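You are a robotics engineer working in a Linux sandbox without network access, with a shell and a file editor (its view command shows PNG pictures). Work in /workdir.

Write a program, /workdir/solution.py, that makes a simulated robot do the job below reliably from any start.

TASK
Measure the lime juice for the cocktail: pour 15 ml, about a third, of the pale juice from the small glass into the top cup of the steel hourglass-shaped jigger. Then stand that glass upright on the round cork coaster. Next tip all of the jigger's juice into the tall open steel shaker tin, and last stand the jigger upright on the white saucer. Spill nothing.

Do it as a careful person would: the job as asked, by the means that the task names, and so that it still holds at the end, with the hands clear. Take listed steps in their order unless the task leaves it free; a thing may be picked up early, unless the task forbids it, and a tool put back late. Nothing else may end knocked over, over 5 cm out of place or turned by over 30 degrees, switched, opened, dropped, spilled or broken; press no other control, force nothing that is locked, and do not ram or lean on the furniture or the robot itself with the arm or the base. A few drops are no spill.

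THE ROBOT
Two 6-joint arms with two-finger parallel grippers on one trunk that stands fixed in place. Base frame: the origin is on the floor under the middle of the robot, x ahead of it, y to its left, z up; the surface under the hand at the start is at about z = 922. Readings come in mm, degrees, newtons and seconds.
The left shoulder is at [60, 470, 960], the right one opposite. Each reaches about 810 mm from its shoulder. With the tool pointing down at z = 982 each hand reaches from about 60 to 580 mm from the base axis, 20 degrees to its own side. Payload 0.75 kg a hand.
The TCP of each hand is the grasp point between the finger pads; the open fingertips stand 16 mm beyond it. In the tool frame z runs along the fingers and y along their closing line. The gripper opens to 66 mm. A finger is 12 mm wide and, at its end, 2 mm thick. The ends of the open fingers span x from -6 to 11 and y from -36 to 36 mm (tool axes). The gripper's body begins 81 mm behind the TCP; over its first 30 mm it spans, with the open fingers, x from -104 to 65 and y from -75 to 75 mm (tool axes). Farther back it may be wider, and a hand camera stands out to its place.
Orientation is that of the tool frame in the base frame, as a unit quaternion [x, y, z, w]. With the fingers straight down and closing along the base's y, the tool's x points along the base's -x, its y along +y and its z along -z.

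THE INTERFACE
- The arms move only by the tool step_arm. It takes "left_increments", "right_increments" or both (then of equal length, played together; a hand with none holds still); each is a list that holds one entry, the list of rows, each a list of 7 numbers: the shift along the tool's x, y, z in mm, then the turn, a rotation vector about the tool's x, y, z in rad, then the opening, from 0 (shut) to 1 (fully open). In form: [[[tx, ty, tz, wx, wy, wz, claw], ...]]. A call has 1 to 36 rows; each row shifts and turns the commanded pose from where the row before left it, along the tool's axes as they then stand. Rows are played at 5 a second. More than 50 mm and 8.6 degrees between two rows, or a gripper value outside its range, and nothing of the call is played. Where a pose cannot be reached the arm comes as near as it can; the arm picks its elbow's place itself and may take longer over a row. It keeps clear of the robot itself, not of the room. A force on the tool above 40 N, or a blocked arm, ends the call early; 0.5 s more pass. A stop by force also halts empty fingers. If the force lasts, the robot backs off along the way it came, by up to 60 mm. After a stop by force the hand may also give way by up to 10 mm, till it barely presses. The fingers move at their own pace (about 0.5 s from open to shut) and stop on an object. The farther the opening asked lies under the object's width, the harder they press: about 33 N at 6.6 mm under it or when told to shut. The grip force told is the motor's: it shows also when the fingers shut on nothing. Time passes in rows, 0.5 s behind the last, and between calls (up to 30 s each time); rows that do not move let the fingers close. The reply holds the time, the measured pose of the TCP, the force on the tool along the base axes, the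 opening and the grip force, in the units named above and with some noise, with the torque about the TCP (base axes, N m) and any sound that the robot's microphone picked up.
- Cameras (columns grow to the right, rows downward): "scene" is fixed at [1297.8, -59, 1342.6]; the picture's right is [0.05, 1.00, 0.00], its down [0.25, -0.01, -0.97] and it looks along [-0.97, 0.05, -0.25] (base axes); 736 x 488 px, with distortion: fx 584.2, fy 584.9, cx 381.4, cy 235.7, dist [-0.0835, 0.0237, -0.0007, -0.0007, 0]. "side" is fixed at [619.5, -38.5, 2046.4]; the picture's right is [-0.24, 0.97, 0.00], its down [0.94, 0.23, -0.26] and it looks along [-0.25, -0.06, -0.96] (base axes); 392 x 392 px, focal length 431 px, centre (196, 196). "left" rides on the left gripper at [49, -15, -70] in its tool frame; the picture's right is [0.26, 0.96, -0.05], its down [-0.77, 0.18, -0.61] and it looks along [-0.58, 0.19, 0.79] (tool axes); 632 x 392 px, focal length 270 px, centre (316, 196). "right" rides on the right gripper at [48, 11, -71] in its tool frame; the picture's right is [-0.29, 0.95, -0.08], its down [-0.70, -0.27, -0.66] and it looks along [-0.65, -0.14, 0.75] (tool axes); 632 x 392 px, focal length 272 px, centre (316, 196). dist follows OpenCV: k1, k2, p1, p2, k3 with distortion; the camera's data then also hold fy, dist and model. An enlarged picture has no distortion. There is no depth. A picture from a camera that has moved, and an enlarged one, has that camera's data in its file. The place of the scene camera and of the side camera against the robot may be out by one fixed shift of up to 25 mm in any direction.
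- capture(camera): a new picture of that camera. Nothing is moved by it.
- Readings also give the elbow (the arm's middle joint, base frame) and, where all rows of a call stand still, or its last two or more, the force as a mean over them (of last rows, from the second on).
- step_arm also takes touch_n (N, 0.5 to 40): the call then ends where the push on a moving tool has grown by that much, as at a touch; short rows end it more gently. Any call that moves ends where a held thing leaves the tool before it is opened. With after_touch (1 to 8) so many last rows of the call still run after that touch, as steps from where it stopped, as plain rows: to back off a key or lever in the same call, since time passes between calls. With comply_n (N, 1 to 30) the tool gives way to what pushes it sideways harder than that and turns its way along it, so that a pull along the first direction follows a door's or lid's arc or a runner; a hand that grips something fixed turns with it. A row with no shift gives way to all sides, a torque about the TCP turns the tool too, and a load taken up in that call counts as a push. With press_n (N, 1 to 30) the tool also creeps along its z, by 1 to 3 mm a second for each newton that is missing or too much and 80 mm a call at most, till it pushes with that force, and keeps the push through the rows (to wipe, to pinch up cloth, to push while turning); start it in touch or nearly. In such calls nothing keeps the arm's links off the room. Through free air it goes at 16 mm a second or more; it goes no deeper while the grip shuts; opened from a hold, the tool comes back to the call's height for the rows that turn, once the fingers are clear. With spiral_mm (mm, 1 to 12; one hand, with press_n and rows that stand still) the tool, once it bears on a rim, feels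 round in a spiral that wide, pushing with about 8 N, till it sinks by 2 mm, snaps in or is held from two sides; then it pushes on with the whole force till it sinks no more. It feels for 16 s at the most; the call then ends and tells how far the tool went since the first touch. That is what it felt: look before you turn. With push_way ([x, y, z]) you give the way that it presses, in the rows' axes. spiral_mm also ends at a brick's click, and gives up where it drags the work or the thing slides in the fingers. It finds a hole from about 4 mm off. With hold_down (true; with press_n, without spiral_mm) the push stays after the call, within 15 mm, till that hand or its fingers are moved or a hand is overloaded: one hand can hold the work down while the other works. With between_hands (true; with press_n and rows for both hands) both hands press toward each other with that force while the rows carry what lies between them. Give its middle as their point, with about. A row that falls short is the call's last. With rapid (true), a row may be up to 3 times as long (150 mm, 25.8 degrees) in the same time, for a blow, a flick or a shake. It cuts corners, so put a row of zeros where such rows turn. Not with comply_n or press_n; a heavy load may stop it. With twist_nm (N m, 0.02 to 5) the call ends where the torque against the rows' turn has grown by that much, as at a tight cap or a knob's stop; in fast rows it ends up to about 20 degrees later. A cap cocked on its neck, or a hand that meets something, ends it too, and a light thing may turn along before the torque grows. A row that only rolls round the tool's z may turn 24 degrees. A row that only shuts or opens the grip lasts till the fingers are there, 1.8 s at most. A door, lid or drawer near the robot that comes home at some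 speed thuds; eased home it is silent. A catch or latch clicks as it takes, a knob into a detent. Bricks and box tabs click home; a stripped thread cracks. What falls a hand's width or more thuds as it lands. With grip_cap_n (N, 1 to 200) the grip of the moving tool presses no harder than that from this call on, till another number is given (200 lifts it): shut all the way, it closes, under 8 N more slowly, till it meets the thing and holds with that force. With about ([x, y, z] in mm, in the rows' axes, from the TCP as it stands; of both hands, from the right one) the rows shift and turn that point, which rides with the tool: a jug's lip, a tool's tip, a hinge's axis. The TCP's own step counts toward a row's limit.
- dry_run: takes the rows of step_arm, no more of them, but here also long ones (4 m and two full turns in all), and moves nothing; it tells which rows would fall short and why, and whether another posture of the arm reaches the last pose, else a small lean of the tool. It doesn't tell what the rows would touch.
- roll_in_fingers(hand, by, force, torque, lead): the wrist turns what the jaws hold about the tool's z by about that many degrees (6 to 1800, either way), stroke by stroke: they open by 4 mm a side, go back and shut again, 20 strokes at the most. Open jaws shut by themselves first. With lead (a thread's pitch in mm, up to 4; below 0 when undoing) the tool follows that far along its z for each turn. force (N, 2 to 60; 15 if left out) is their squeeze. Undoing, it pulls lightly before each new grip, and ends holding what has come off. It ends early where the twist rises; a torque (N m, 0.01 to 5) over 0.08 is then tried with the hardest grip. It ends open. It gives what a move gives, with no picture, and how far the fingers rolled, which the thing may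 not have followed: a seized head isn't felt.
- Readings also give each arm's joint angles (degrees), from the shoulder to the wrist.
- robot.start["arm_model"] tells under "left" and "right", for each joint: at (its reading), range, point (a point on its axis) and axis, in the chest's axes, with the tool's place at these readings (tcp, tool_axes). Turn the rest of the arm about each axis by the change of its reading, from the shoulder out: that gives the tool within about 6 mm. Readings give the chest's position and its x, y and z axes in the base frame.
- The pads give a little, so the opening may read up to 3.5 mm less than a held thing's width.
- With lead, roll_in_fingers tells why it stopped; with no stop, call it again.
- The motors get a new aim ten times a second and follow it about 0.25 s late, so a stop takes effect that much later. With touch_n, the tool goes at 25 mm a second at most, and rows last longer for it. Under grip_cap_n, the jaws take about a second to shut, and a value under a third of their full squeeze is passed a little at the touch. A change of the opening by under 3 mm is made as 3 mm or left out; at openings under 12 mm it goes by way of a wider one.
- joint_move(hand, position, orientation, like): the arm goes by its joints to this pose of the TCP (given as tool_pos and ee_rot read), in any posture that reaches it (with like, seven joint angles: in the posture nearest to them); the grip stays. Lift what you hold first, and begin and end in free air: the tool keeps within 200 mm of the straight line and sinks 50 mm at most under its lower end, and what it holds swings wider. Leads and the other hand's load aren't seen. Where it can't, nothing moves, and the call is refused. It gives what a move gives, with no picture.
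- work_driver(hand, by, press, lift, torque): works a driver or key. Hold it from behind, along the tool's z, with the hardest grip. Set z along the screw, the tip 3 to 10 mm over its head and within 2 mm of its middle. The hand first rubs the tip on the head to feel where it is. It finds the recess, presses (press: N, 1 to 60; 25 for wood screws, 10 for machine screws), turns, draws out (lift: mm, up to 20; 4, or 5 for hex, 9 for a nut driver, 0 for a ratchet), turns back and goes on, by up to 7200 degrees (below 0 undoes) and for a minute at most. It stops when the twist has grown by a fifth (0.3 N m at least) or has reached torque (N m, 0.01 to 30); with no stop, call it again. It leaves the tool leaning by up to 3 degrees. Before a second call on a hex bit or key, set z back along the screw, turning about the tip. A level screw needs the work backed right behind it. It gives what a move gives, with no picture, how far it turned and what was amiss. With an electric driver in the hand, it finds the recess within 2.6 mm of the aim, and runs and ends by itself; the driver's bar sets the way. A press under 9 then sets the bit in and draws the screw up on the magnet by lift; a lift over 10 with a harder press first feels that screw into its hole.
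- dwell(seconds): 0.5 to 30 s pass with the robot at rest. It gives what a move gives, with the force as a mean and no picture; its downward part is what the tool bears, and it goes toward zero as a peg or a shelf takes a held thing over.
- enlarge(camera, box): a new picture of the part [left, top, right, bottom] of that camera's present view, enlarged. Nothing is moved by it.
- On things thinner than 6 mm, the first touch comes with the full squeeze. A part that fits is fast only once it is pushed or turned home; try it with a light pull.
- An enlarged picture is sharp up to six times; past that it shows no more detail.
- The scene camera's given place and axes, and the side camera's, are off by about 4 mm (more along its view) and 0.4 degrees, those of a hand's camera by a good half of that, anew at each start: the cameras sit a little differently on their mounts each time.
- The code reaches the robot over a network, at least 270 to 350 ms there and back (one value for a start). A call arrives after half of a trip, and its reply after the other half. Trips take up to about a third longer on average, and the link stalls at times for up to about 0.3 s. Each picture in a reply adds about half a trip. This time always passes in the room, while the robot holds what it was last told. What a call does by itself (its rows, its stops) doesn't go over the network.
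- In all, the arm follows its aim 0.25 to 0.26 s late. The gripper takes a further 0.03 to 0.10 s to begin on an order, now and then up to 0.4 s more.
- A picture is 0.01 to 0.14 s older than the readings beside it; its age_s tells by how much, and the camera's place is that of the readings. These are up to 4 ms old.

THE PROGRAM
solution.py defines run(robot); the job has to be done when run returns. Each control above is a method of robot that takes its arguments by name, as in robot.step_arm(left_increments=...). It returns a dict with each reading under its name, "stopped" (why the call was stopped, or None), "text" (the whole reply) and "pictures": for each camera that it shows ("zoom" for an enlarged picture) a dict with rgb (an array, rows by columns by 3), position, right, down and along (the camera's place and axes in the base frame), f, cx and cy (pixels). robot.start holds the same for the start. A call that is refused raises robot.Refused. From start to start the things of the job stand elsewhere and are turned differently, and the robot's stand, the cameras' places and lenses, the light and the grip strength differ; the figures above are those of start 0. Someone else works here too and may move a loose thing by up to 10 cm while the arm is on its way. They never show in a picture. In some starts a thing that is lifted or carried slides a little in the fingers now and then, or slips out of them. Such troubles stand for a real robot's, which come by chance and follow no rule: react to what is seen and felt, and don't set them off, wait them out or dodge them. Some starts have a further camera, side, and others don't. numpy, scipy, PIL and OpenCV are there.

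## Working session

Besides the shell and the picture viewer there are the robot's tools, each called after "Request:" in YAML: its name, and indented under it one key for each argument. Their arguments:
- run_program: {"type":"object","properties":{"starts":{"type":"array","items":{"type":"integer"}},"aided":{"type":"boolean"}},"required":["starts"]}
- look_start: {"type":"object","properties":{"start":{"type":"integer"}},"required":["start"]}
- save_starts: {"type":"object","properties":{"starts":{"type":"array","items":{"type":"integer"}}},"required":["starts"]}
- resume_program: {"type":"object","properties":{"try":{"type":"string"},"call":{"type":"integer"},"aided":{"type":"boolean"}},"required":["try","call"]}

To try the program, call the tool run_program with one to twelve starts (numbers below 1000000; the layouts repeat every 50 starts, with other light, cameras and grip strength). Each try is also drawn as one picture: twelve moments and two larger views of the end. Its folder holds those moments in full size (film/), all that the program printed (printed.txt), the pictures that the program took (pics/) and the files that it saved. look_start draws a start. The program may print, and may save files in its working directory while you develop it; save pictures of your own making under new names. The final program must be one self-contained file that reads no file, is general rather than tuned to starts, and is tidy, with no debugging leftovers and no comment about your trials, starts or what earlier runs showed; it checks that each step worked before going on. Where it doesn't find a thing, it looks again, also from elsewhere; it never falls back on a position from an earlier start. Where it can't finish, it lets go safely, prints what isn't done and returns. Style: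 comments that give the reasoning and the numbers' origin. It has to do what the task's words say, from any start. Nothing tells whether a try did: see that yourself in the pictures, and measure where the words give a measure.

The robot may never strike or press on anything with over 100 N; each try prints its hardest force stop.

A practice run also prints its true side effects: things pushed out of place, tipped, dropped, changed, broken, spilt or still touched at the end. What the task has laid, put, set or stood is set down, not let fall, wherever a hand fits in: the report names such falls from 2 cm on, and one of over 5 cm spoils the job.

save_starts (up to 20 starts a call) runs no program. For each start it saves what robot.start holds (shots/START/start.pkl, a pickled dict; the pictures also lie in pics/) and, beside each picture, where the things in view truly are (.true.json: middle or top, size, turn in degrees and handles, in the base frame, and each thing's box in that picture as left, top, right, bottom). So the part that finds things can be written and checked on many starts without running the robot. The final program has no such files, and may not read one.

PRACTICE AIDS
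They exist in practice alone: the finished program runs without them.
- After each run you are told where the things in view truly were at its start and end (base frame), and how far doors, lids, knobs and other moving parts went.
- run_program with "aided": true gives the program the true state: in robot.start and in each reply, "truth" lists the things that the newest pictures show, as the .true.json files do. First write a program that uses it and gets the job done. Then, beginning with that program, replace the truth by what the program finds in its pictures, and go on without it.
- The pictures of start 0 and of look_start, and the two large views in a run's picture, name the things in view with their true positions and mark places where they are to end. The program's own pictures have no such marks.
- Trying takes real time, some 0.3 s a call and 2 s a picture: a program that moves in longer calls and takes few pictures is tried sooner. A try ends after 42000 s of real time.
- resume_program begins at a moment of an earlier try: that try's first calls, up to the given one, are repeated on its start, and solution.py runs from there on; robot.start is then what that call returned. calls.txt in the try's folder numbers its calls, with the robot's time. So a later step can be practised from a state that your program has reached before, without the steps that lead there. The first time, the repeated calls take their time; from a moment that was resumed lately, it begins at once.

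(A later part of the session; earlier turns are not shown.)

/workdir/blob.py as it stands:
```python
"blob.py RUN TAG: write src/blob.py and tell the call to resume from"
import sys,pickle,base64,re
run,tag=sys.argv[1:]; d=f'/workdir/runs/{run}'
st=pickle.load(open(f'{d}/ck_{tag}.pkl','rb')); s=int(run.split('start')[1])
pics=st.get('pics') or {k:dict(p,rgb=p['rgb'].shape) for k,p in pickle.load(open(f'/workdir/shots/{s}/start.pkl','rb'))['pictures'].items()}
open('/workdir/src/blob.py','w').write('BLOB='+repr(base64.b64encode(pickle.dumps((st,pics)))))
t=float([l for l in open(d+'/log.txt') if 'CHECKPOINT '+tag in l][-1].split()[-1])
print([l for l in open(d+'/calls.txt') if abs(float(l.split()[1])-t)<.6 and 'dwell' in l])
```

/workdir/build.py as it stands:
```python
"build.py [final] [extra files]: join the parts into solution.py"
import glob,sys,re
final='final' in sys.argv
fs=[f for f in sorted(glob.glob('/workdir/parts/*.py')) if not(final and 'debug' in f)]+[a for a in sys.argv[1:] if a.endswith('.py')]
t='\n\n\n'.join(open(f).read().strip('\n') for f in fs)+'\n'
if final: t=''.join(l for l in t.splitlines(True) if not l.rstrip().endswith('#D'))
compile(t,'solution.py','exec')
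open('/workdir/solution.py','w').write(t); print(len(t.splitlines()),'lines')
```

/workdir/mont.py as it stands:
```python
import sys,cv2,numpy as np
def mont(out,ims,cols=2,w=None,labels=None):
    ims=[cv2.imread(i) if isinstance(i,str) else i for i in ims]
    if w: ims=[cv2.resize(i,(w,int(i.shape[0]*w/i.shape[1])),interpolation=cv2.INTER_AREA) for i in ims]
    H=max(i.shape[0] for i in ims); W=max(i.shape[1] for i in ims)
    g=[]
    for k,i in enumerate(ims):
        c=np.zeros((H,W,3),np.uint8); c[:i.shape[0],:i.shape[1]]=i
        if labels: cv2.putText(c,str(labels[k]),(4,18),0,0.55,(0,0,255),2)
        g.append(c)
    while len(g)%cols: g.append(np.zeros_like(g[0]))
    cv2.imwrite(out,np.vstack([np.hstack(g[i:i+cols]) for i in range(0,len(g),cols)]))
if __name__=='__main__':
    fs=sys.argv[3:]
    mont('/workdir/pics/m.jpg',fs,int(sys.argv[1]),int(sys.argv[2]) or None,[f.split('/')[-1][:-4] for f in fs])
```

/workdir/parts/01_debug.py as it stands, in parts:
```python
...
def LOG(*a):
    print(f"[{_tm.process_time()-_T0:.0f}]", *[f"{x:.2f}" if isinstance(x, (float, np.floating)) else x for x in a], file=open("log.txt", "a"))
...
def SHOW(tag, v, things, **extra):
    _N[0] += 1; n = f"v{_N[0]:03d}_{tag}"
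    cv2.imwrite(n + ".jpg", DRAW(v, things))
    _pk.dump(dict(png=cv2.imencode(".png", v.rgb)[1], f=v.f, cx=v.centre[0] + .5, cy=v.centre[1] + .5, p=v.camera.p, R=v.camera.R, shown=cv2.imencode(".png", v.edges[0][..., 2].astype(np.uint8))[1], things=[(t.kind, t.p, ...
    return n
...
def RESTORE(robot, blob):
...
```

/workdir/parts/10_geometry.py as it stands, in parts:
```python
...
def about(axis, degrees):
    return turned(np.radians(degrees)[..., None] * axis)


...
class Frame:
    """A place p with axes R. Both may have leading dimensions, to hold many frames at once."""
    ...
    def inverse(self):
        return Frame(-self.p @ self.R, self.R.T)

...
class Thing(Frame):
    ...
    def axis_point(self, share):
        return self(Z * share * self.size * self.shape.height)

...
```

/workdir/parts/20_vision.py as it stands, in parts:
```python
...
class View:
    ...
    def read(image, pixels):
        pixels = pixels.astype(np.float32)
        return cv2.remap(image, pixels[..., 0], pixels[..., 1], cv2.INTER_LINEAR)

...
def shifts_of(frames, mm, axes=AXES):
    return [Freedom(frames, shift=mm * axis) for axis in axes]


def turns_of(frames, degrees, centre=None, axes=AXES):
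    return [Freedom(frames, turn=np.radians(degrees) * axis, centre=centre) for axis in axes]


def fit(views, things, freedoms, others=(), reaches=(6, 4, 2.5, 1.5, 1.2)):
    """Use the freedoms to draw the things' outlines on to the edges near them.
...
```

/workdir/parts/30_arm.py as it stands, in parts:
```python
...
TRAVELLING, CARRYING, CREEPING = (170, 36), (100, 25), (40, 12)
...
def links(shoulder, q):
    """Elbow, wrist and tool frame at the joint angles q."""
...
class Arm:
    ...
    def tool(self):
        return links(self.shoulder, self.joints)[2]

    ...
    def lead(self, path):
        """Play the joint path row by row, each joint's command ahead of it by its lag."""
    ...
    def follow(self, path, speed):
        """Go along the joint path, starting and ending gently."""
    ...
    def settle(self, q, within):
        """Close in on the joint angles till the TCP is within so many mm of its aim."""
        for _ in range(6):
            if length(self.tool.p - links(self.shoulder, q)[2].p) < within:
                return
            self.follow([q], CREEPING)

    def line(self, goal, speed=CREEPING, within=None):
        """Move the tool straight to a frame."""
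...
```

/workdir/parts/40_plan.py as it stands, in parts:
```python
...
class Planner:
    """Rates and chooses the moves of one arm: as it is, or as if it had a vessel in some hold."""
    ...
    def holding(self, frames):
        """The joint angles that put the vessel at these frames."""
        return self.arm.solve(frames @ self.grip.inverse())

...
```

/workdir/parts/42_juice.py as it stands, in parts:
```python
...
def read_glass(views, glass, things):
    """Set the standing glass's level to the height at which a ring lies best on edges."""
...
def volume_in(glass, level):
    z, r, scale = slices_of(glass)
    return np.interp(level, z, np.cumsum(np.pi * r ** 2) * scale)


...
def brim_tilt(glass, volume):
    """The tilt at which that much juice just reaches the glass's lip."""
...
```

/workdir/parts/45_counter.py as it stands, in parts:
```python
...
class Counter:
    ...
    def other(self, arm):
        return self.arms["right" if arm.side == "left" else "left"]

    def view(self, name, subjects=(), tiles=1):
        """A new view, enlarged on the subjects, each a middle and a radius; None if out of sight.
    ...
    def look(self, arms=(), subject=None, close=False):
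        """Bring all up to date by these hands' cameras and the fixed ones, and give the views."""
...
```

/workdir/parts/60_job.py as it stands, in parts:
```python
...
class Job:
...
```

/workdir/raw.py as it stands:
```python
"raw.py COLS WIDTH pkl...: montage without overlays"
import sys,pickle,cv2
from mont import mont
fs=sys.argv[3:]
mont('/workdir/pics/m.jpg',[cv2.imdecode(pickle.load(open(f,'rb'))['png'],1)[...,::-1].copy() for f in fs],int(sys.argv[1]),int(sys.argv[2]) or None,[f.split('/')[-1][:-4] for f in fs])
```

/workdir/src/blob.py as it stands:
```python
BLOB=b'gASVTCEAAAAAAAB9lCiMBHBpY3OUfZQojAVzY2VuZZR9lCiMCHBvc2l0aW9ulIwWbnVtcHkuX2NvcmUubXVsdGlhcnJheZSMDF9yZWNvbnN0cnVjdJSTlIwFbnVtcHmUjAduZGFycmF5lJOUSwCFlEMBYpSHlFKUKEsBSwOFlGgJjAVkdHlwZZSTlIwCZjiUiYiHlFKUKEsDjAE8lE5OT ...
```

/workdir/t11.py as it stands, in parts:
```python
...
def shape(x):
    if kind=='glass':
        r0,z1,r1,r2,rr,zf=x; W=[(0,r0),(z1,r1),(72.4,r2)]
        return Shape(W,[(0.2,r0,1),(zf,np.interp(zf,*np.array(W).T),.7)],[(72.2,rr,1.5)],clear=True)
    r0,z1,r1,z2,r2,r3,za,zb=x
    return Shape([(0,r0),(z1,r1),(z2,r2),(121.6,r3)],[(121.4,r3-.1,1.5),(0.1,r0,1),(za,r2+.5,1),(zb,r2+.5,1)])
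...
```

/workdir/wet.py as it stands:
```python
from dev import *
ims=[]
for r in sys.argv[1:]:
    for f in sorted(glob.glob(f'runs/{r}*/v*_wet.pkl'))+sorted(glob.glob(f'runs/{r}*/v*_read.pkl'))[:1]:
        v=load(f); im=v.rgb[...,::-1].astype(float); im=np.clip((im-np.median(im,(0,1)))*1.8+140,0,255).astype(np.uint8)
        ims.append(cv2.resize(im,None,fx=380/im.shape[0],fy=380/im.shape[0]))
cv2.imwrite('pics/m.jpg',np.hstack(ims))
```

```bash
cd /workdir && python3 blob.py 011_start23 pour && cat > mkexp2.py <<'E'
"mkexp2.py heading spin inset gap 'tilts': a pivoted pour from the checkpoint"
import sys,subprocess
h,s,i,gap,tilts=sys.argv[1:6]
open('/workdir/src/expr.py','w').write(f'''
def run(robot):
    c=RESTORE(robot,BLOB); job=Job.__new__(Job); job.robot,job.counter=robot,c
    arm=[a for a in c.arms.values() if a.load][0]; arms=[arm,c.other(arm)]; g,J=c['glass'],c['jigger']
    if g.level in (None,27): g.level=30.
    for a in arms: a.sightings=[(s[0],s[1],s[2] if np.shape(s[2])==(3,) else 200*Z) for s in [(*s,0) for s in a.sightings]]
    def lipped(t,inset={i},gap={gap}):
        t=np.array(t,float); r=np.radians(t-3.8); h=gap/np.sin(r)+inset/np.tan(r)
        rim=Frame(J.axis_point(1),about(Z,{h}))
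        return Planner(c,arm).holding(rim@Frame(X*(inset-22+0*h)[...,None]+h[...,None]*Z,about(Y,t))@Frame(-g.size*np.array([26.8,0,72.4]),about(Z,{s})))
    V=volume_in(g,g.level); a=50
    c.look(arms,J,True); arm.follow([lipped(47)],CREEPING); c.look(arms,J,True); arm.settle(lipped(a),1.6); c.look(arms,J,True); arm.settle(lipped(a),2)
    LOG('off',arm.tool.p-links(arm.shoulder,lipped(a))[2].p,'brim',brim_tilt(g,V),brim_tilt(g,V-15))
    arm.lead(lipped({tilts})); robot.dwell(seconds=1)
    f=links(arm.shoulder,lipped(a))[2]@arm.grip; arm.line(Frame(f.axis_point(0) if 0 else f.p+10*Z-about(Z,{h})[:,0]*10,about(Z,{h}+{s}))@arm.grip.inverse(),CARRYING); robot.dwell(seconds=1)
    got=job.read(arms,J)
    v=c.view(arm.side); g.level=None; fit([v],[g],shifts_of([g],1)+turns_of([g],1,arm.tool.p)); read_glass([v],g,[g])
    print('jigger',got,'glass lost',V-volume_in(g,g.level))
    SHOW('wet',c.view('scene',[(J.axis_point(.3),110)]),[])
''')
subprocess.run(['python3','build.py','src/blob.py','src/expr.py'])
E
python3 mkexp2.py -45 15 24 4 '[55,62,68,71,72,72,70,66,61,55,50]'
```

```text
['53 128.9 s dwell\n']
1654 lines
```

Request:
resume_program:
  try: "011_start23"
  call: 53
  aided: true

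```text
start 23: the program ran to its end; ended at 163 s after 28 calls; force stops 0; side effects: lime glass is still touched; something was spilt; picture: runs/021_start23/film.png
truly, at the start (base frame, mm): lime juice glass middle [313.0, -108.0, 965.0], turned 48.0 degrees; jigger middle [425.0, -93.0, 990.0], turned -36.0 degrees; coaster top [358.0, 109.0, 935.0], turned 122.0 degrees; shaker tin middle [561.0, -136.0, 1012.0], turned -158.0 degrees; salt saucer top [544.0, 4.0, 936.0], turned 78.0 degrees; garnish board middle [328.0, 452.0, 952.0], turned 101.0 degrees; egg middle [380.0, 445.0, 965.0], turned -41.0 degrees; terracotta dish middle [454.0, 419.0, 965.0], turned 99.0 degrees; mezcal bottle middle [513.0, -371.0, 1104.0], turned 145.0 degrees; bottle pourer middle [513.0, -371.0, 1302.0], turned 145.0 degrees; lime wheel middle [426.0, 579.0, 947.0], turned 124.0 degrees; orange liqueur bottle middle [379.0, -233.0, 1038.0], turned 82.0 degrees; cutting board middle [492.0, 494.0, 937.0], turned 100.0 degrees; ice cube middle [358.0, -727.0, 1018.0], turned 119.0 degrees; lime wheel middle [483.0, 588.0, 947.0], turned 99.0 degrees; martini glass middle [466.0, 260.0, 1012.0], turned 23.0 degrees
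truly, at the end (base frame, mm): lime juice glass middle [367.0, -32.0, 1097.0], turned 55.0 degrees; jigger middle [425.0, -93.0, 990.0], turned -36.0 degrees; coaster top [358.0, 109.0, 935.0], turned 122.0 degrees; shaker tin middle [561.0, -136.0, 1012.0], turned -158.0 degrees; salt saucer top [544.0, 4.0, 936.0], turned 78.0 degrees; shaker cap middle [581.0, 147.0, 1015.0], turned 98.0 degrees; orange liqueur bottle middle [379.0, -233.0, 1038.0], turned 82.0 degrees; coaster middle [358.0, 109.0, 932.0], turned 122.0 degrees; martini glass middle [466.0, 260.0, 1012.0], turned 23.0 degrees; saucer middle [544.0, 4.0, 939.0], turned 78.0 degrees; shaker strainer top middle [581.0, 146.0, 967.0], turned 100.0 degrees; bottle cap middle [326.0, 233.0, 941.0], turned 130.0 degrees; martini glass middle [607.0, 316.0, 1012.0], turned -60.0 degrees; mezcal bottle middle [513.0, -371.0, 1104.0], turned 145.0 degrees; terracotta dish middle [454.0, 419.0, 965.0], turned 99.0 degrees; egg middle [380.0, 445.0, 965.0], turned -41.0 degrees
jigger 15.343301776396732 glass lost 12.320840570313415
```

```bash
cd /workdir; grep -v errors runs/021*/log.txt | cut -c1-200; python3 wet.py 021
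```

```text
[0]   load 0 [-6. -0.  2.] 11.53 
[2] look right jigger tool [ 2.6 -1.3  5.9] [ 0.4  0.3 -0.3] shares [-1.   0.5  0.1  0.4]
[2]   grip [ 3.   0.1 44.6] [  0.5 -34.4] tilt 46.17 [0.3 0.5 0.4 0.5]
[2] look left jigger tool [ 0.3 -0.1  0. ] [-0.  0. -0.] shares [-1.   0.5  0.1  0.4]
[2]    v001_look mine-true tin [ 0.8 -1.6  0.5]
[2]   load 0 [0. 0. 0.] 0.00 
[3] look right jigger tool [ 0.2 -0.3 -0.5] [ 0.1 -0.   0. ] shares [-1.   0.5  0.1  0.4]
[3]   grip [ 3.3 -0.  44.5] [  0.6 -34.3] tilt 46.83 [0.2 0.5 0.4 0.4]
[3] look left jigger tool [0.7 0.6 0.3] [-0.1  0.2 -0. ] shares [-1.   0.5  0.1  0.4]
[3]    v005_look mine-true tin [ 0.8 -1.7  0.5]
[4]   load 0 [-6.  0.  4.] 3.54 
[5] look right jigger tool [ 0.1 -0.1  0.3] [-0.  0. -0.] shares [-1.   0.5  0.1  0.4]
[5]   grip [ 3.5 -0.  44.5] [  0.6 -34.8] tilt 49.53 [0.2 0.5 0.3 0.4]
[5] look left jigger tool [-0.5 -0.7 -0.1] [ 0.1 -0.2  0. ] shares [-1.   0.5  0.1  0.4]
[5]    v009_look mine-true gla [ 1.4 -1.5  0.6] tin [ 0.9 -1.6  0.5]
[5] off [ 0.4  0.7 -0.2] brim 61.21 67.05
[6]   jigger step 0.06 111.00 seen from [82.]
[6]   jigger step 0.21 107.80 seen from [102.2]
[6]   jigger step 0.21 108.00 seen from [93.6]
[6] glass level 24.20 ml 41.10 peak 56.27 size 101.58
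```

View /workdir/pics/m.jpg

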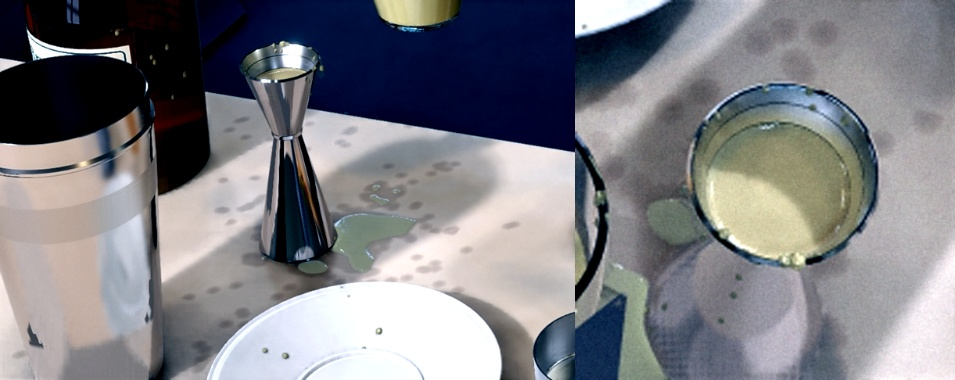

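```bash
cd /workdir && python3 - <<'E'
t=open('mkexp2.py').read()
t=t.replace("    arm.lead(lipped({tilts})); robot.dwell(seconds=1)\n","""    for part in {tilts}:
        if part: arm.lead(lipped(part))
        else: SHOW('flow',c.view('scene',[(J.axis_point(1.05),45)]),[])
""").replace("if g.level in (None,27): g.level=30.","g.level=30.")
t=t.replace("c.look(arms,J,True); arm.follow([lipped(47)],CREEPING); c.look(arms,J,True);","c.look(arms,J,True); arm.follow([lipped(47)],CREEPING);")
open('mkexp2.py','w').write(t)
E
python3 mkexp2.py -45 15 35 6 '[[55,60,63,65],0,[67,68],0,[69],0,[65,58,50]]'
```

```text
1656 lines
```

Request:
resume_program:
  try: "011_start23"
  call: 53

```text
start 23: the program ran to its end; ended at 160 s after 25 calls; force stops 0; side effects: lime glass is still touched; picture: runs/022_start23/film.png
truly, at the start (base frame, mm): lime juice glass middle [313.0, -108.0, 965.0], turned 48.0 degrees; jigger middle [425.0, -93.0, 990.0], turned -36.0 degrees; coaster top [358.0, 109.0, 935.0], turned 122.0 degrees; shaker tin middle [561.0, -136.0, 1012.0], turned -158.0 degrees; salt saucer top [544.0, 4.0, 936.0], turned 78.0 degrees; garnish board middle [328.0, 452.0, 952.0], turned 101.0 degrees; egg middle [380.0, 445.0, 965.0], turned -41.0 degrees; terracotta dish middle [454.0, 419.0, 965.0], turned 99.0 degrees; mezcal bottle middle [513.0, -371.0, 1104.0], turned 145.0 degrees; bottle pourer middle [513.0, -371.0, 1302.0], turned 145.0 degrees; lime wheel middle [426.0, 579.0, 947.0], turned 124.0 degrees; orange liqueur bottle middle [379.0, -233.0, 1038.0], turned 82.0 degrees; cutting board middle [492.0, 494.0, 937.0], turned 100.0 degrees; ice cube middle [358.0, -727.0, 1018.0], turned 119.0 degrees; lime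 wheel middle [483.0, 588.0, 947.0], turned 99.0 degrees; martini glass middle [466.0, 260.0, 1012.0], turned 23.0 degrees
truly, at the end (base frame, mm): lime juice glass middle [376.0, -38.0, 1110.0], turned 55.0 degrees; jigger middle [425.0, -93.0, 990.0], turned -36.0 degrees; coaster top [358.0, 109.0, 935.0], turned 122.0 degrees; shaker tin middle [561.0, -136.0, 1012.0], turned -158.0 degrees; salt saucer top [544.0, 4.0, 936.0], turned 78.0 degrees; shaker cap middle [581.0, 147.0, 1015.0], turned 98.0 degrees; orange liqueur bottle middle [379.0, -233.0, 1038.0], turned 82.0 degrees; martini glass middle [466.0, 260.0, 1012.0], turned 23.0 degrees; coaster middle [358.0, 109.0, 932.0], turned 122.0 degrees; saucer middle [544.0, 4.0, 939.0], turned 78.0 degrees; shaker strainer top middle [581.0, 146.0, 967.0], turned 100.0 degrees; bottle cap middle [326.0, 233.0, 941.0], turned 130.0 degrees; martini glass middle [607.0, 316.0, 1012.0], turned -60.0 degrees; mezcal bottle middle [513.0, -371.0, 1104.0], turned 145.0 degrees; terracotta dish middle [454.0, 419.0, 965.0], turned 99.0 degrees; bottle pourer middle [513.0, -371.0, 1302.0], turned 145.0 degrees
jigger 16.18982877095654 glass lost 15.928735380045055
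```

```bash
cd /workdir; grep 'off\|step' runs/022*/log.txt | cut -c1-200; python3 raw.py 3 600 runs/022*/*_flow.pkl runs/022*/*_wet.pkl $(ls runs/022*/*_read.pkl | head -2)
```

```text
[4] off [-0.  -2.  -0.1] brim 60.25 65.98
[4]   jigger step 0.05 112.60 seen from [82.]
[4]   jigger step 0.21 108.60 seen from [102.2]
[4]   jigger step 0.22 108.60 seen from [93.6]
```

View /workdir/pics/m.jpg

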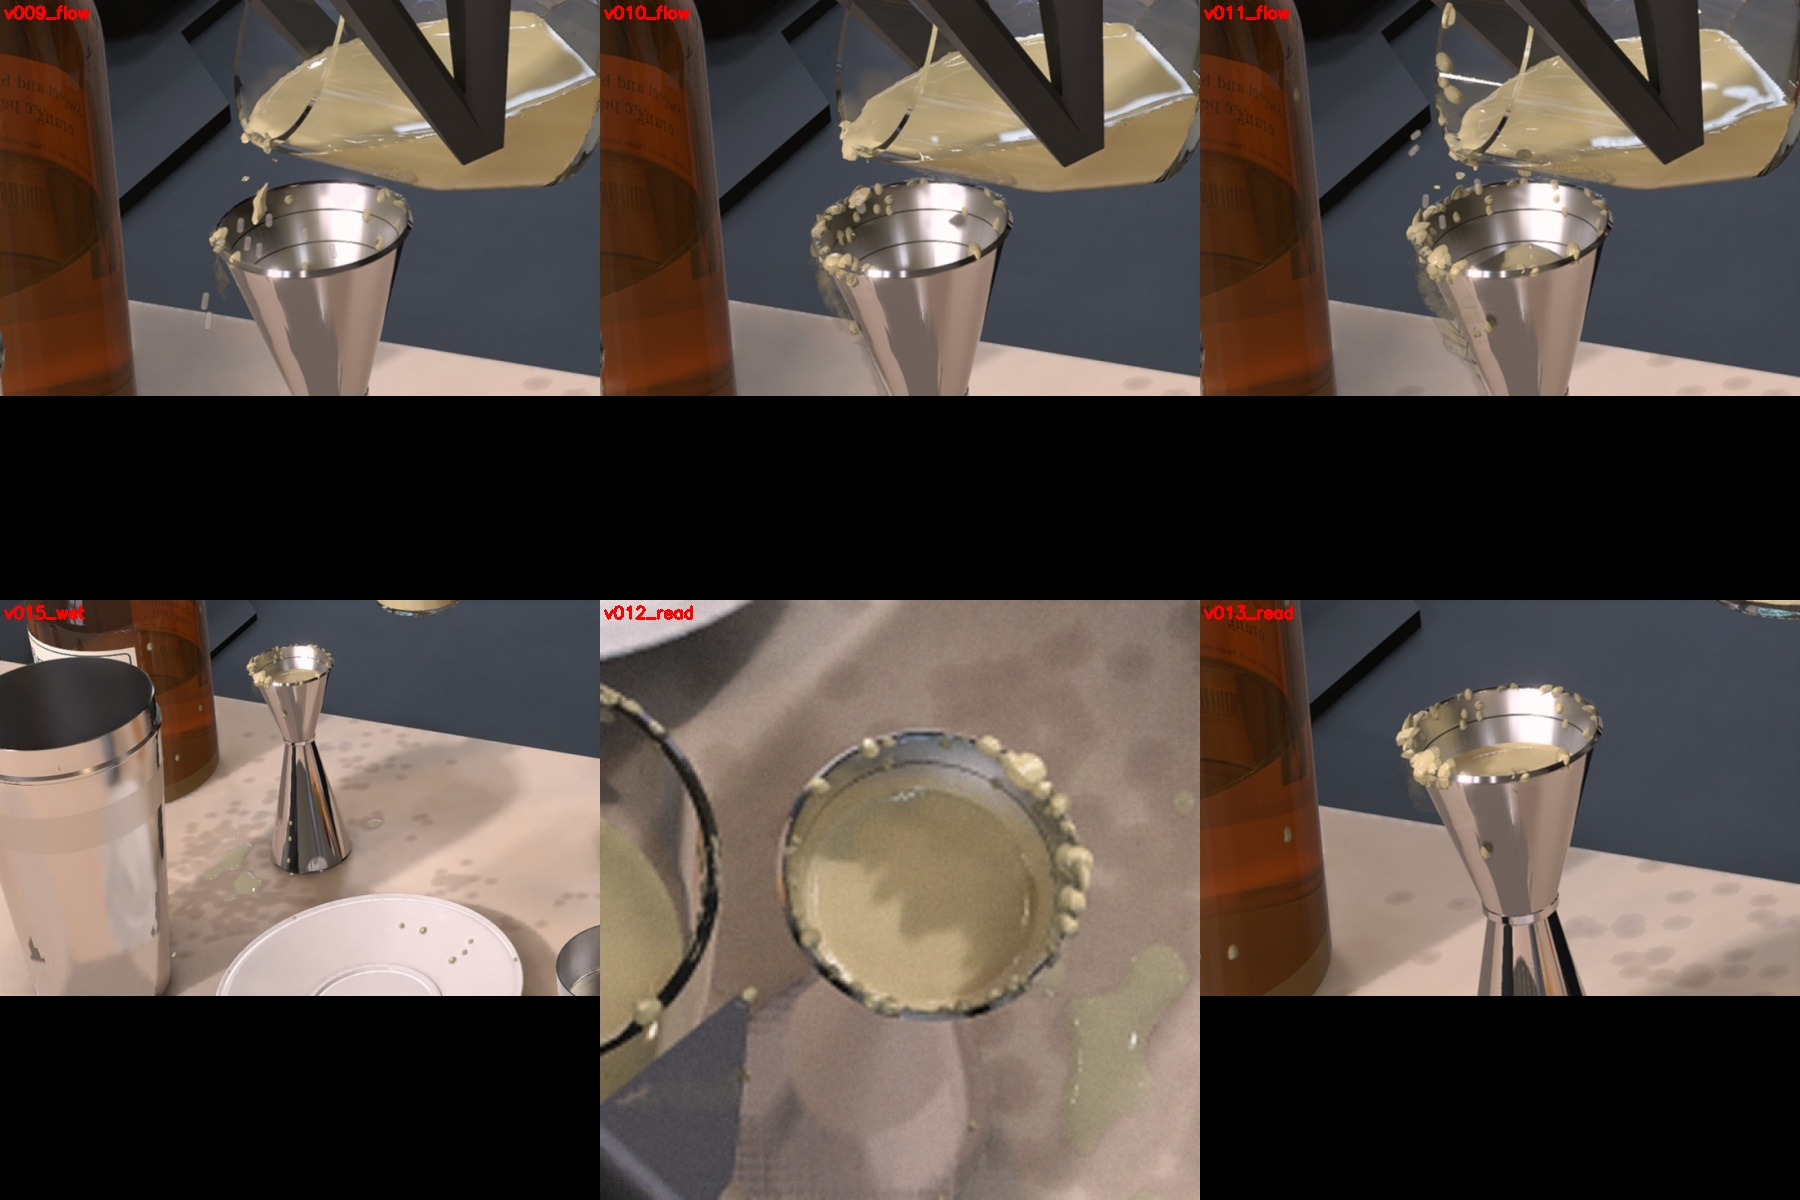

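```bash
cd /workdir && ls && wc -l parts/*.py && cat parts/00_head.py parts/01_debug.py parts/10_geometry.py
```

```text
blob.py
build.py
dev.py
mkexp.py
mkexp2.py
mont.py
o1
o2
parts
pics
raw.py
runs
shots
solution.py
src
start0
t1.py
t10.py
t11.py
t12.py
t2.py
t3.py
t4.py
t5.py
t6.py
t7.py
t8.py
t9.py
tab.py
tab2.py
util.py
wet.py
   19 parts/00_head.py
   50 parts/01_debug.py
  211 parts/10_geometry.py
  219 parts/20_vision.py
  122 parts/25_survey.py
  228 parts/30_arm.py
  250 parts/40_plan.py
   78 parts/42_juice.py
  186 parts/45_counter.py
  259 parts/60_job.py
 1622 total
"""Measure 15 ml of lime juice in the jigger and tip it into the shaker tin.

All things on the counter are turned shapes, so they are found by laying their outlines on the
edges in the pictures. The same fit corrects the cameras' places and the arms' joint readings.
One hand takes a vessel from the side and tips it by a roll of the wrist. The juice is dosed in a
short dash that is reckoned from its level in the glass, and the jigger is then read as a check.

Lengths are in mm, volumes in ml and angles in degrees, but rotation vectors are in rad.
"""
from collections import namedtuple
from copy import copy

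import cv2
import numpy as np
from scipy.ndimage import distance_transform_edt
from scipy.optimize import least_squares
from scipy.sparse.csgraph import dijkstra
from scipy.spatial.transform import Rotation

import pickle as _pk, time as _tm
np.set_printoptions(linewidth=250, suppress=True, precision=1)
_N = [0]; _T0 = _tm.process_time()
def LOG(*a):
    print(f"[{_tm.process_time()-_T0:.0f}]", *[f"{x:.2f}" if isinstance(x, (float, np.floating)) else x for x in a], file=open("log.txt", "a"))
def LOGMOVE(arm, n):
    r = arm.reply; s = arm.side
    snd = [l for l in r["text"].split("\n") if "sound" in l.lower() or "heard" in l.lower()]
    print(f"t{r['time']:.0f} {s[0]} n{n} tcp", arm.tool.p, "q", arm.readings.round(), "lag", (arm.readings - arm.command), "F", r[s + "_contact_force"], "w", r[s + "_width"], r[s + "_grip_force"], r["stopped"] or "", snd or "", file=open("moves.txt", "a"))
    if r["stopped"] or snd: LOG("STOP/SOUND", r["time"], r["stopped"], snd)
def DRAW(v, things, s=1):
    im = cv2.resize((v.rgb[..., ::-1] * (.7 + .3 * v.edges[0][..., 2:]) + [60, 0, 0] * (1 - v.edges[0][..., 2:])).astype(np.uint8), None, fx=s, fy=s, interpolation=cv2.INTER_CUBIC)
    for th in things:
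        for u in v.project(v.trace(th, things)[0]):
            if abs(u).max() < 5000: cv2.circle(im, tuple(int(k) for k in (((u + .5) * s - .5) * 16).round()), 12, (0, 0, 255), -1, cv2.LINE_AA, 4)
    return im
def SHOW(tag, v, things, **extra):
    _N[0] += 1; n = f"v{_N[0]:03d}_{tag}"
    cv2.imwrite(n + ".jpg", DRAW(v, things))
    _pk.dump(dict(png=cv2.imencode(".png", v.rgb)[1], f=v.f, cx=v.centre[0] + .5, cy=v.centre[1] + .5, p=v.camera.p, R=v.camera.R, shown=cv2.imencode(".png", v.edges[0][..., 2].astype(np.uint8))[1], things=[(t.kind, t.p, t.R, t.size) for t in things], **extra), open(n + ".pkl", "wb"))
    return n
def CHECKPOINT(c, tag):
    fr = lambda f: None if f is None else (f.p, f.R)
    st = dict(pics={k: dict(p, rgb=p["rgb"].shape) for k, p in c.pictures.items()}, things=[(t.kind, t.p, t.R, t.size, t.level) for t in c.things], z=c.z, fixed={k: fr(v) for k, v in c.fixed.items()},
              arms={k: dict(errors=a.errors, sightings=[(s[0], fr(s[1]), *s[2:]) for s in a.sightings], lags=a.lags, senses=a.senses, command=a.command, opening=a.opening, mount=fr(a.mount), grip=fr(a.grip), load=a.load.kind if a.load else None) for k, a in c.arms.items()})
    _pk.dump(st, open(f"ck_{tag}.pkl", "wb")); LOG("CHECKPOINT", tag, c.robot.dwell(seconds=0.51)["time"])
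def RESTORE(robot, blob):
    import base64
    st, pics = _pk.loads(base64.b64decode(blob)); c = Counter.__new__(Counter); c.robot = robot
    c.pictures = {k: dict(p, rgb=np.zeros(p["rgb"], np.uint8)) for k, p in pics.items()}; c.z = st["z"]; c.things = []
    for k, p, R, s, l in st["things"]:
        t = Thing(k, p, R); t.size = s; t.level = l; c.things.append(t)
    c.fixed = {k: Frame(*v) for k, v in st["fixed"].items()}; c.arms = {}
    robot.start["pictures"] = c.pictures
    for k, d in st["arms"].items():
        a = c.arms[k] = Arm(robot, k); a.__dict__.update(d)
        a.mount = Frame(*d["mount"]); a.grip = d["grip"] and Frame(*d["grip"]); a.load = d["load"] and c[d["load"]]
        a.sightings = [(s[0], Frame(*s[1]), *s[2:]) for s in d["sightings"]]
    return c

_NAMES = {'glass': 'lime juice glass', 'jigger': 'jigger', 'tin': 'shaker tin', 'saucer': 'salt saucer', 'coaster': 'coaster'}
def TRUTH(c, tag=""):
    if "truth" not in c.robot.start: return LOG("  ", tag)
    tr = c.robot.capture(camera="scene")["truth"]; d = {}
    for k, n in _NAMES.items():
        for t in [t for t in tr if t["name"] == n][:1]:
            d[k[:3]] = (c[k].axis_point(.5) - t["centre"]) if "centre" in t else (c[k].p + 6 * Z - t["top"])
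    m = np.median(list(d.values()), 0)
    LOG("  ", tag, "mine-true", *[x for k, v in d.items() if length(v - m) > 1.8 for x in (k, v - m)])
STOP_AT = None

# ---------------------------------------------------------------------------------------------
# Geometry
# ---------------------------------------------------------------------------------------------

AXES = X, Y, Z = np.eye(3)
ORIGIN = np.zeros(3)


def length(v):
    return np.linalg.norm(v, axis=-1)


def unit(v):
    return v / np.maximum(length(v), 1e-9)[..., None]


def turned(rotation_vector):
    v = np.asarray(rotation_vector, float)
    return Rotation.from_rotvec(v.reshape(-1, 3)).as_matrix().reshape(v.shape + (3,))


def about(axis, degrees):
    return turned(np.radians(degrees)[..., None] * axis)


def rotation_vector(matrix):
    return Rotation.from_matrix(matrix).as_rotvec()


def bearing(v):
    return np.degrees(np.arctan2(v[..., 1], v[..., 0]))


def wrapped(degrees):
    return (degrees + 180) % 360 - 180


def grid(*axes):
    return np.stack(np.meshgrid(*axes, indexing="ij"), -1).reshape(-1, len(axes)).astype(float)


def circle(z, radius, count):
    """Points and tangents of a level circle round the z axis."""
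    a = np.arange(count) * 2 * np.pi / count
    return (np.c_[radius * np.cos(a), radius * np.sin(a), np.full(count, z)],
            np.c_[-np.sin(a), np.cos(a), np.zeros(count)])


class Frame:
    """A place p with axes R. Both may have leading dimensions, to hold many frames at once."""

    def __init__(self, p=ORIGIN, R=AXES):
        self.p, self.R = np.array(p, float), np.array(R, float)

    def __call__(self, points):
        return self.p + (self.R @ np.asarray(points, float)[..., None])[..., 0]

    def __matmul__(self, other):
        return Frame(self(other.p), self.R @ other.R)

    def local(self, points):
        return (points - self.p) @ self.R

    def inverse(self):
        return Frame(-self.p @ self.R, self.R.T)

    def place(self, other):
        self.p, self.R = other.p, other.R

    def move(self, shift, turn, centre):
        self.p = centre + turned(turn) @ (self.p - centre) + shift
        self.R = turned(turn) @ self.R


class Shape:
    """A turned shape.

    wall: (height, radius) of its outer side. rings: (height, radius, weight) of the circles that
    show as edges; inner: the same for those that its own wall doesn't hide.
    """
    ROOM = 100  # distances from the shape are tabled this far out

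    def __init__(self, wall, rings, inner=(), clear=False, keep_out=None):
        self.z, self.r = np.array(wall, float).T
        self.rings, self.inner, self.clear = list(rings), list(inner), clear
        self.height, self.radius = self.z[-1], self.r.max()
        z, r = np.array(keep_out or wall, float).T
        rows = np.interp(np.arange(z[-1] + self.ROOM), z, r, right=-1)
        solid = np.arange(r.max() + self.ROOM) <= rows[:, None]
        self.distances = distance_transform_edt(~solid) - distance_transform_edt(solid)

    def distance(self, radius, z):
        rows, columns = self.distances.shape
        return self.distances[np.clip(z, 0, rows - 1).astype(int),
                              np.clip(radius, 0, columns - 1).astype(int)]

    def hides(self, points, eye, margin=-0.3):
        """Which of the points the shape hides from the eye."""
        ray = unit(eye - points)
        middle = ((Z * self.height / 2 - points) * ray).sum(1)
        steps = middle[:, None] + np.linspace(-1, 1, 41) * np.hypot(self.height / 2, self.radius)
        under_rim = (self.height - 0.5 - points[:, 2]) / np.maximum(ray[:, 2], 1e-3)
        steps = np.maximum(np.c_[steps, under_rim], 3)
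        x, y, z = np.moveaxis(points[:, None] + steps[..., None] * ray[:, None], -1, 0)
        inside = np.hypot(x, y) < np.interp(z, self.z, self.r + margin, -1, -1)
        return (inside & (steps < length(eye - points)[:, None])).any(1)

    def outline(self, eye, step, more_rings=()):
        """Points, tangents and weights along the edges that are seen from the eye."""
        def ring(z, radius, weight):
            count = max(12, int(2 * np.pi * radius / step))
            return *circle(z, radius, count), np.full(count, weight)

        parts = [ring(*r) for r in self.rings]
        z = np.arange(step / 2, self.height - 0.1, step)
        r = np.interp(z, self.z, self.r)
        slope = (np.interp(z + 0.1, self.z, self.r) - r) / 0.1
        # The wall turns out of sight where the angle from the eye's side has this cosine.
        cosine = (r + slope * (eye[2] - z)) / (length(eye[:2]) + 1e-6)
        z, r, slope, cosine = np.array([z, r, slope, cosine])[:, abs(cosine) < 0.97]
        for side in (1, -1):
            a = np.arctan2(eye[1], eye[0]) + side * np.arccos(cosine)
            out = np.c_[np.cos(a), np.sin(a), 0 * a]
            parts.append((out * r[:, None] + Z * z[:, None], out * slope[:, None] + Z, 1 + 0 * z))
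        points, tangents, weights = map(np.concatenate, zip(*parts))
        seen = ~self.hides(points, eye)
        parts = [(points[seen], tangents[seen], weights[seen])]
        parts += [ring(*r) for r in self.inner + list(more_rings)]
        return map(np.concatenate, zip(*parts))


# The shapes were measured in enlarged pictures. Each thing's size is fitted anew in the survey.
MEZCAL = [(0, 39), (4, 40), (200, 40), (225, 34), (250, 17), (265, 15), (350, 15)]
SHAPES = {
    "glass": Shape([(0, 23), (28.2, 29.7), (72.4, 26.8)], [(0.2, 23, 1), (4.5, 24.1, 0.7)],
                   [(72.2, 26.8, 1.2)], clear=True),
    "jigger": Shape([(0, 22.6), (73, 7.7), (77, 8.2), (121.6, 22)],
                    [(121.4, 21.9, 1.5), (77, 8.7, 1.5), (0.1, 22.6, 1)]),
    "tin": Shape([(0, 31), (4, 32.3), (20, 33.4), (138, 42.6), (166, 43)],
                 [(165.6, 43, 1.5), (150.5, 45.2, 0.7), (0.1, 31, 0.7)]),
    "saucer": Shape([(0, 35), (18.5, 75)], [(18.5, 75, 1)], [(6, 31, 0.6), (5.7, 34, 0.6)]),
    "coaster": Shape([(0, 48.5), (6, 48.5)], [(6, 48.3, 1), (0, 48.5, 0.5)]),
    "shaker lid": Shape([(0, 46.5), (33, 45.7), (42, 42), (55, 28.5), (95, 29)],
                        [(95, 29, 1.5), (55.8, 28.5, 0.7), (37, 44.1, 0.7), (0, 46.5, 1)]),
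    "martini glass": Shape([(0, 36), (3, 36), (10, 7), (85, 7), (165, 55)],
                           [(165, 54.5, 1.5)], [(2, 36, 0.7)], clear=True,
                           keep_out=[(0, 37), (8, 37), (15, 16), (90, 16), (165, 56)]),
    "liqueur bottle": Shape([(0, 44), (6, 46.5), (120, 49), (145, 44), (165, 30), (180, 14.5),
                             (218, 13)], [(218, 13, 1), (1, 45, 1)]),
    # Its pourer, 65 mm tall, may point any way.
    "mezcal bottle": Shape(MEZCAL, [(350, 15, 1), (1, 39.5, 1)],
                           keep_out=MEZCAL + [(380, 17), (416, 25)]),
    "bottle cap": Shape([(0, 15.7), (24, 15.7)], [(24, 15.2, 1.5), (0, 15.7, 1)]),
}
ON_COUNTER = list(SHAPES) + ["martini glass"]  # there are two of those
OF_THE_JOB = ("glass", "jigger", "tin", "saucer", "coaster")
# (height, radius) of the inner walls of the glass and of the jigger's top cup
HOLLOWS = {"glass": np.array([(4.5, 22.7), (28.2, 28.3), (72.4, 26.1)]).T,
           "jigger": np.array([(77, 7.4), (121.6, 21.4)]).T}


class Thing(Frame):
    """A thing of a known kind; its origin is the middle of its foot."""

    def __init__(self, kind, p, R=AXES):
        super().__init__(p, R)
        self.kind, self.shape, self.size = kind, SHAPES[kind], 1.0
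        # The juice's edge shows through the glass. 45 ml (15 ml are a third) stand this high.
        self.level = 27.0 if kind == "glass" else None

    @property
    def tilt(self):
        return np.degrees(np.arccos(min(self.R[2, 2], 1)))

    def axis_point(self, share):
        return self(Z * share * self.size * self.shape.height)

    def outline(self, eye, step):
        juice = []
        if self.level and self.tilt < 4:
            juice = [(self.level, np.interp(self.level, *HOLLOWS[self.kind]), 1)]
        points, tangents, weights = self.shape.outline(self.local(eye) / self.size, step, juice)
        return self(points * self.size), tangents @ self.R.T, weights

    def hides(self, points, eye, margin=-0.3):
        ray, to_middle = unit(eye - points), self.axis_point(0.5) - points
        bound = np.hypot(self.shape.height / 2, self.shape.radius) + abs(margin)
        hidden = length(np.cross(ray, to_middle)) < bound
        if hidden.any():
            hidden[hidden] = self.shape.hides(self.local(points[hidden]) / self.size,
                                              self.local(eye) / self.size, margin)
        return hidden

    def distance(self, points):
        """How far the points are from the thing as it stands upright."""
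        x, y, z = np.moveaxis(points - self.p, -1, 0) / self.size
        return self.size * self.shape.distance(np.hypot(x, y), z)


class OpenFingers(Frame):
    """The edges of the open fingers that a hand camera sees against the room, in tool axes."""
    EDGES = np.array([[(8.1, 36.5, 15.3), (17.3, 55.1, -28.8)],
                      [(7.9, 33.2, 16.9), (-4.1, 33.2, 16.7)],
                      [(-2.7, 33.4, 14.5), (-25.7, 39.8, -49.3)]])

    def outline(self, eye, step):
        start, end = np.vstack([self.EDGES, self.EDGES * (1, -1, 1)]).swapaxes(0, 1)
        points = np.vstack([start + share * (end - start) for share in np.linspace(0.1, 0.9, 12)])
        return points, np.tile(unit(end - start), (12, 1)), np.ones(len(points))
```

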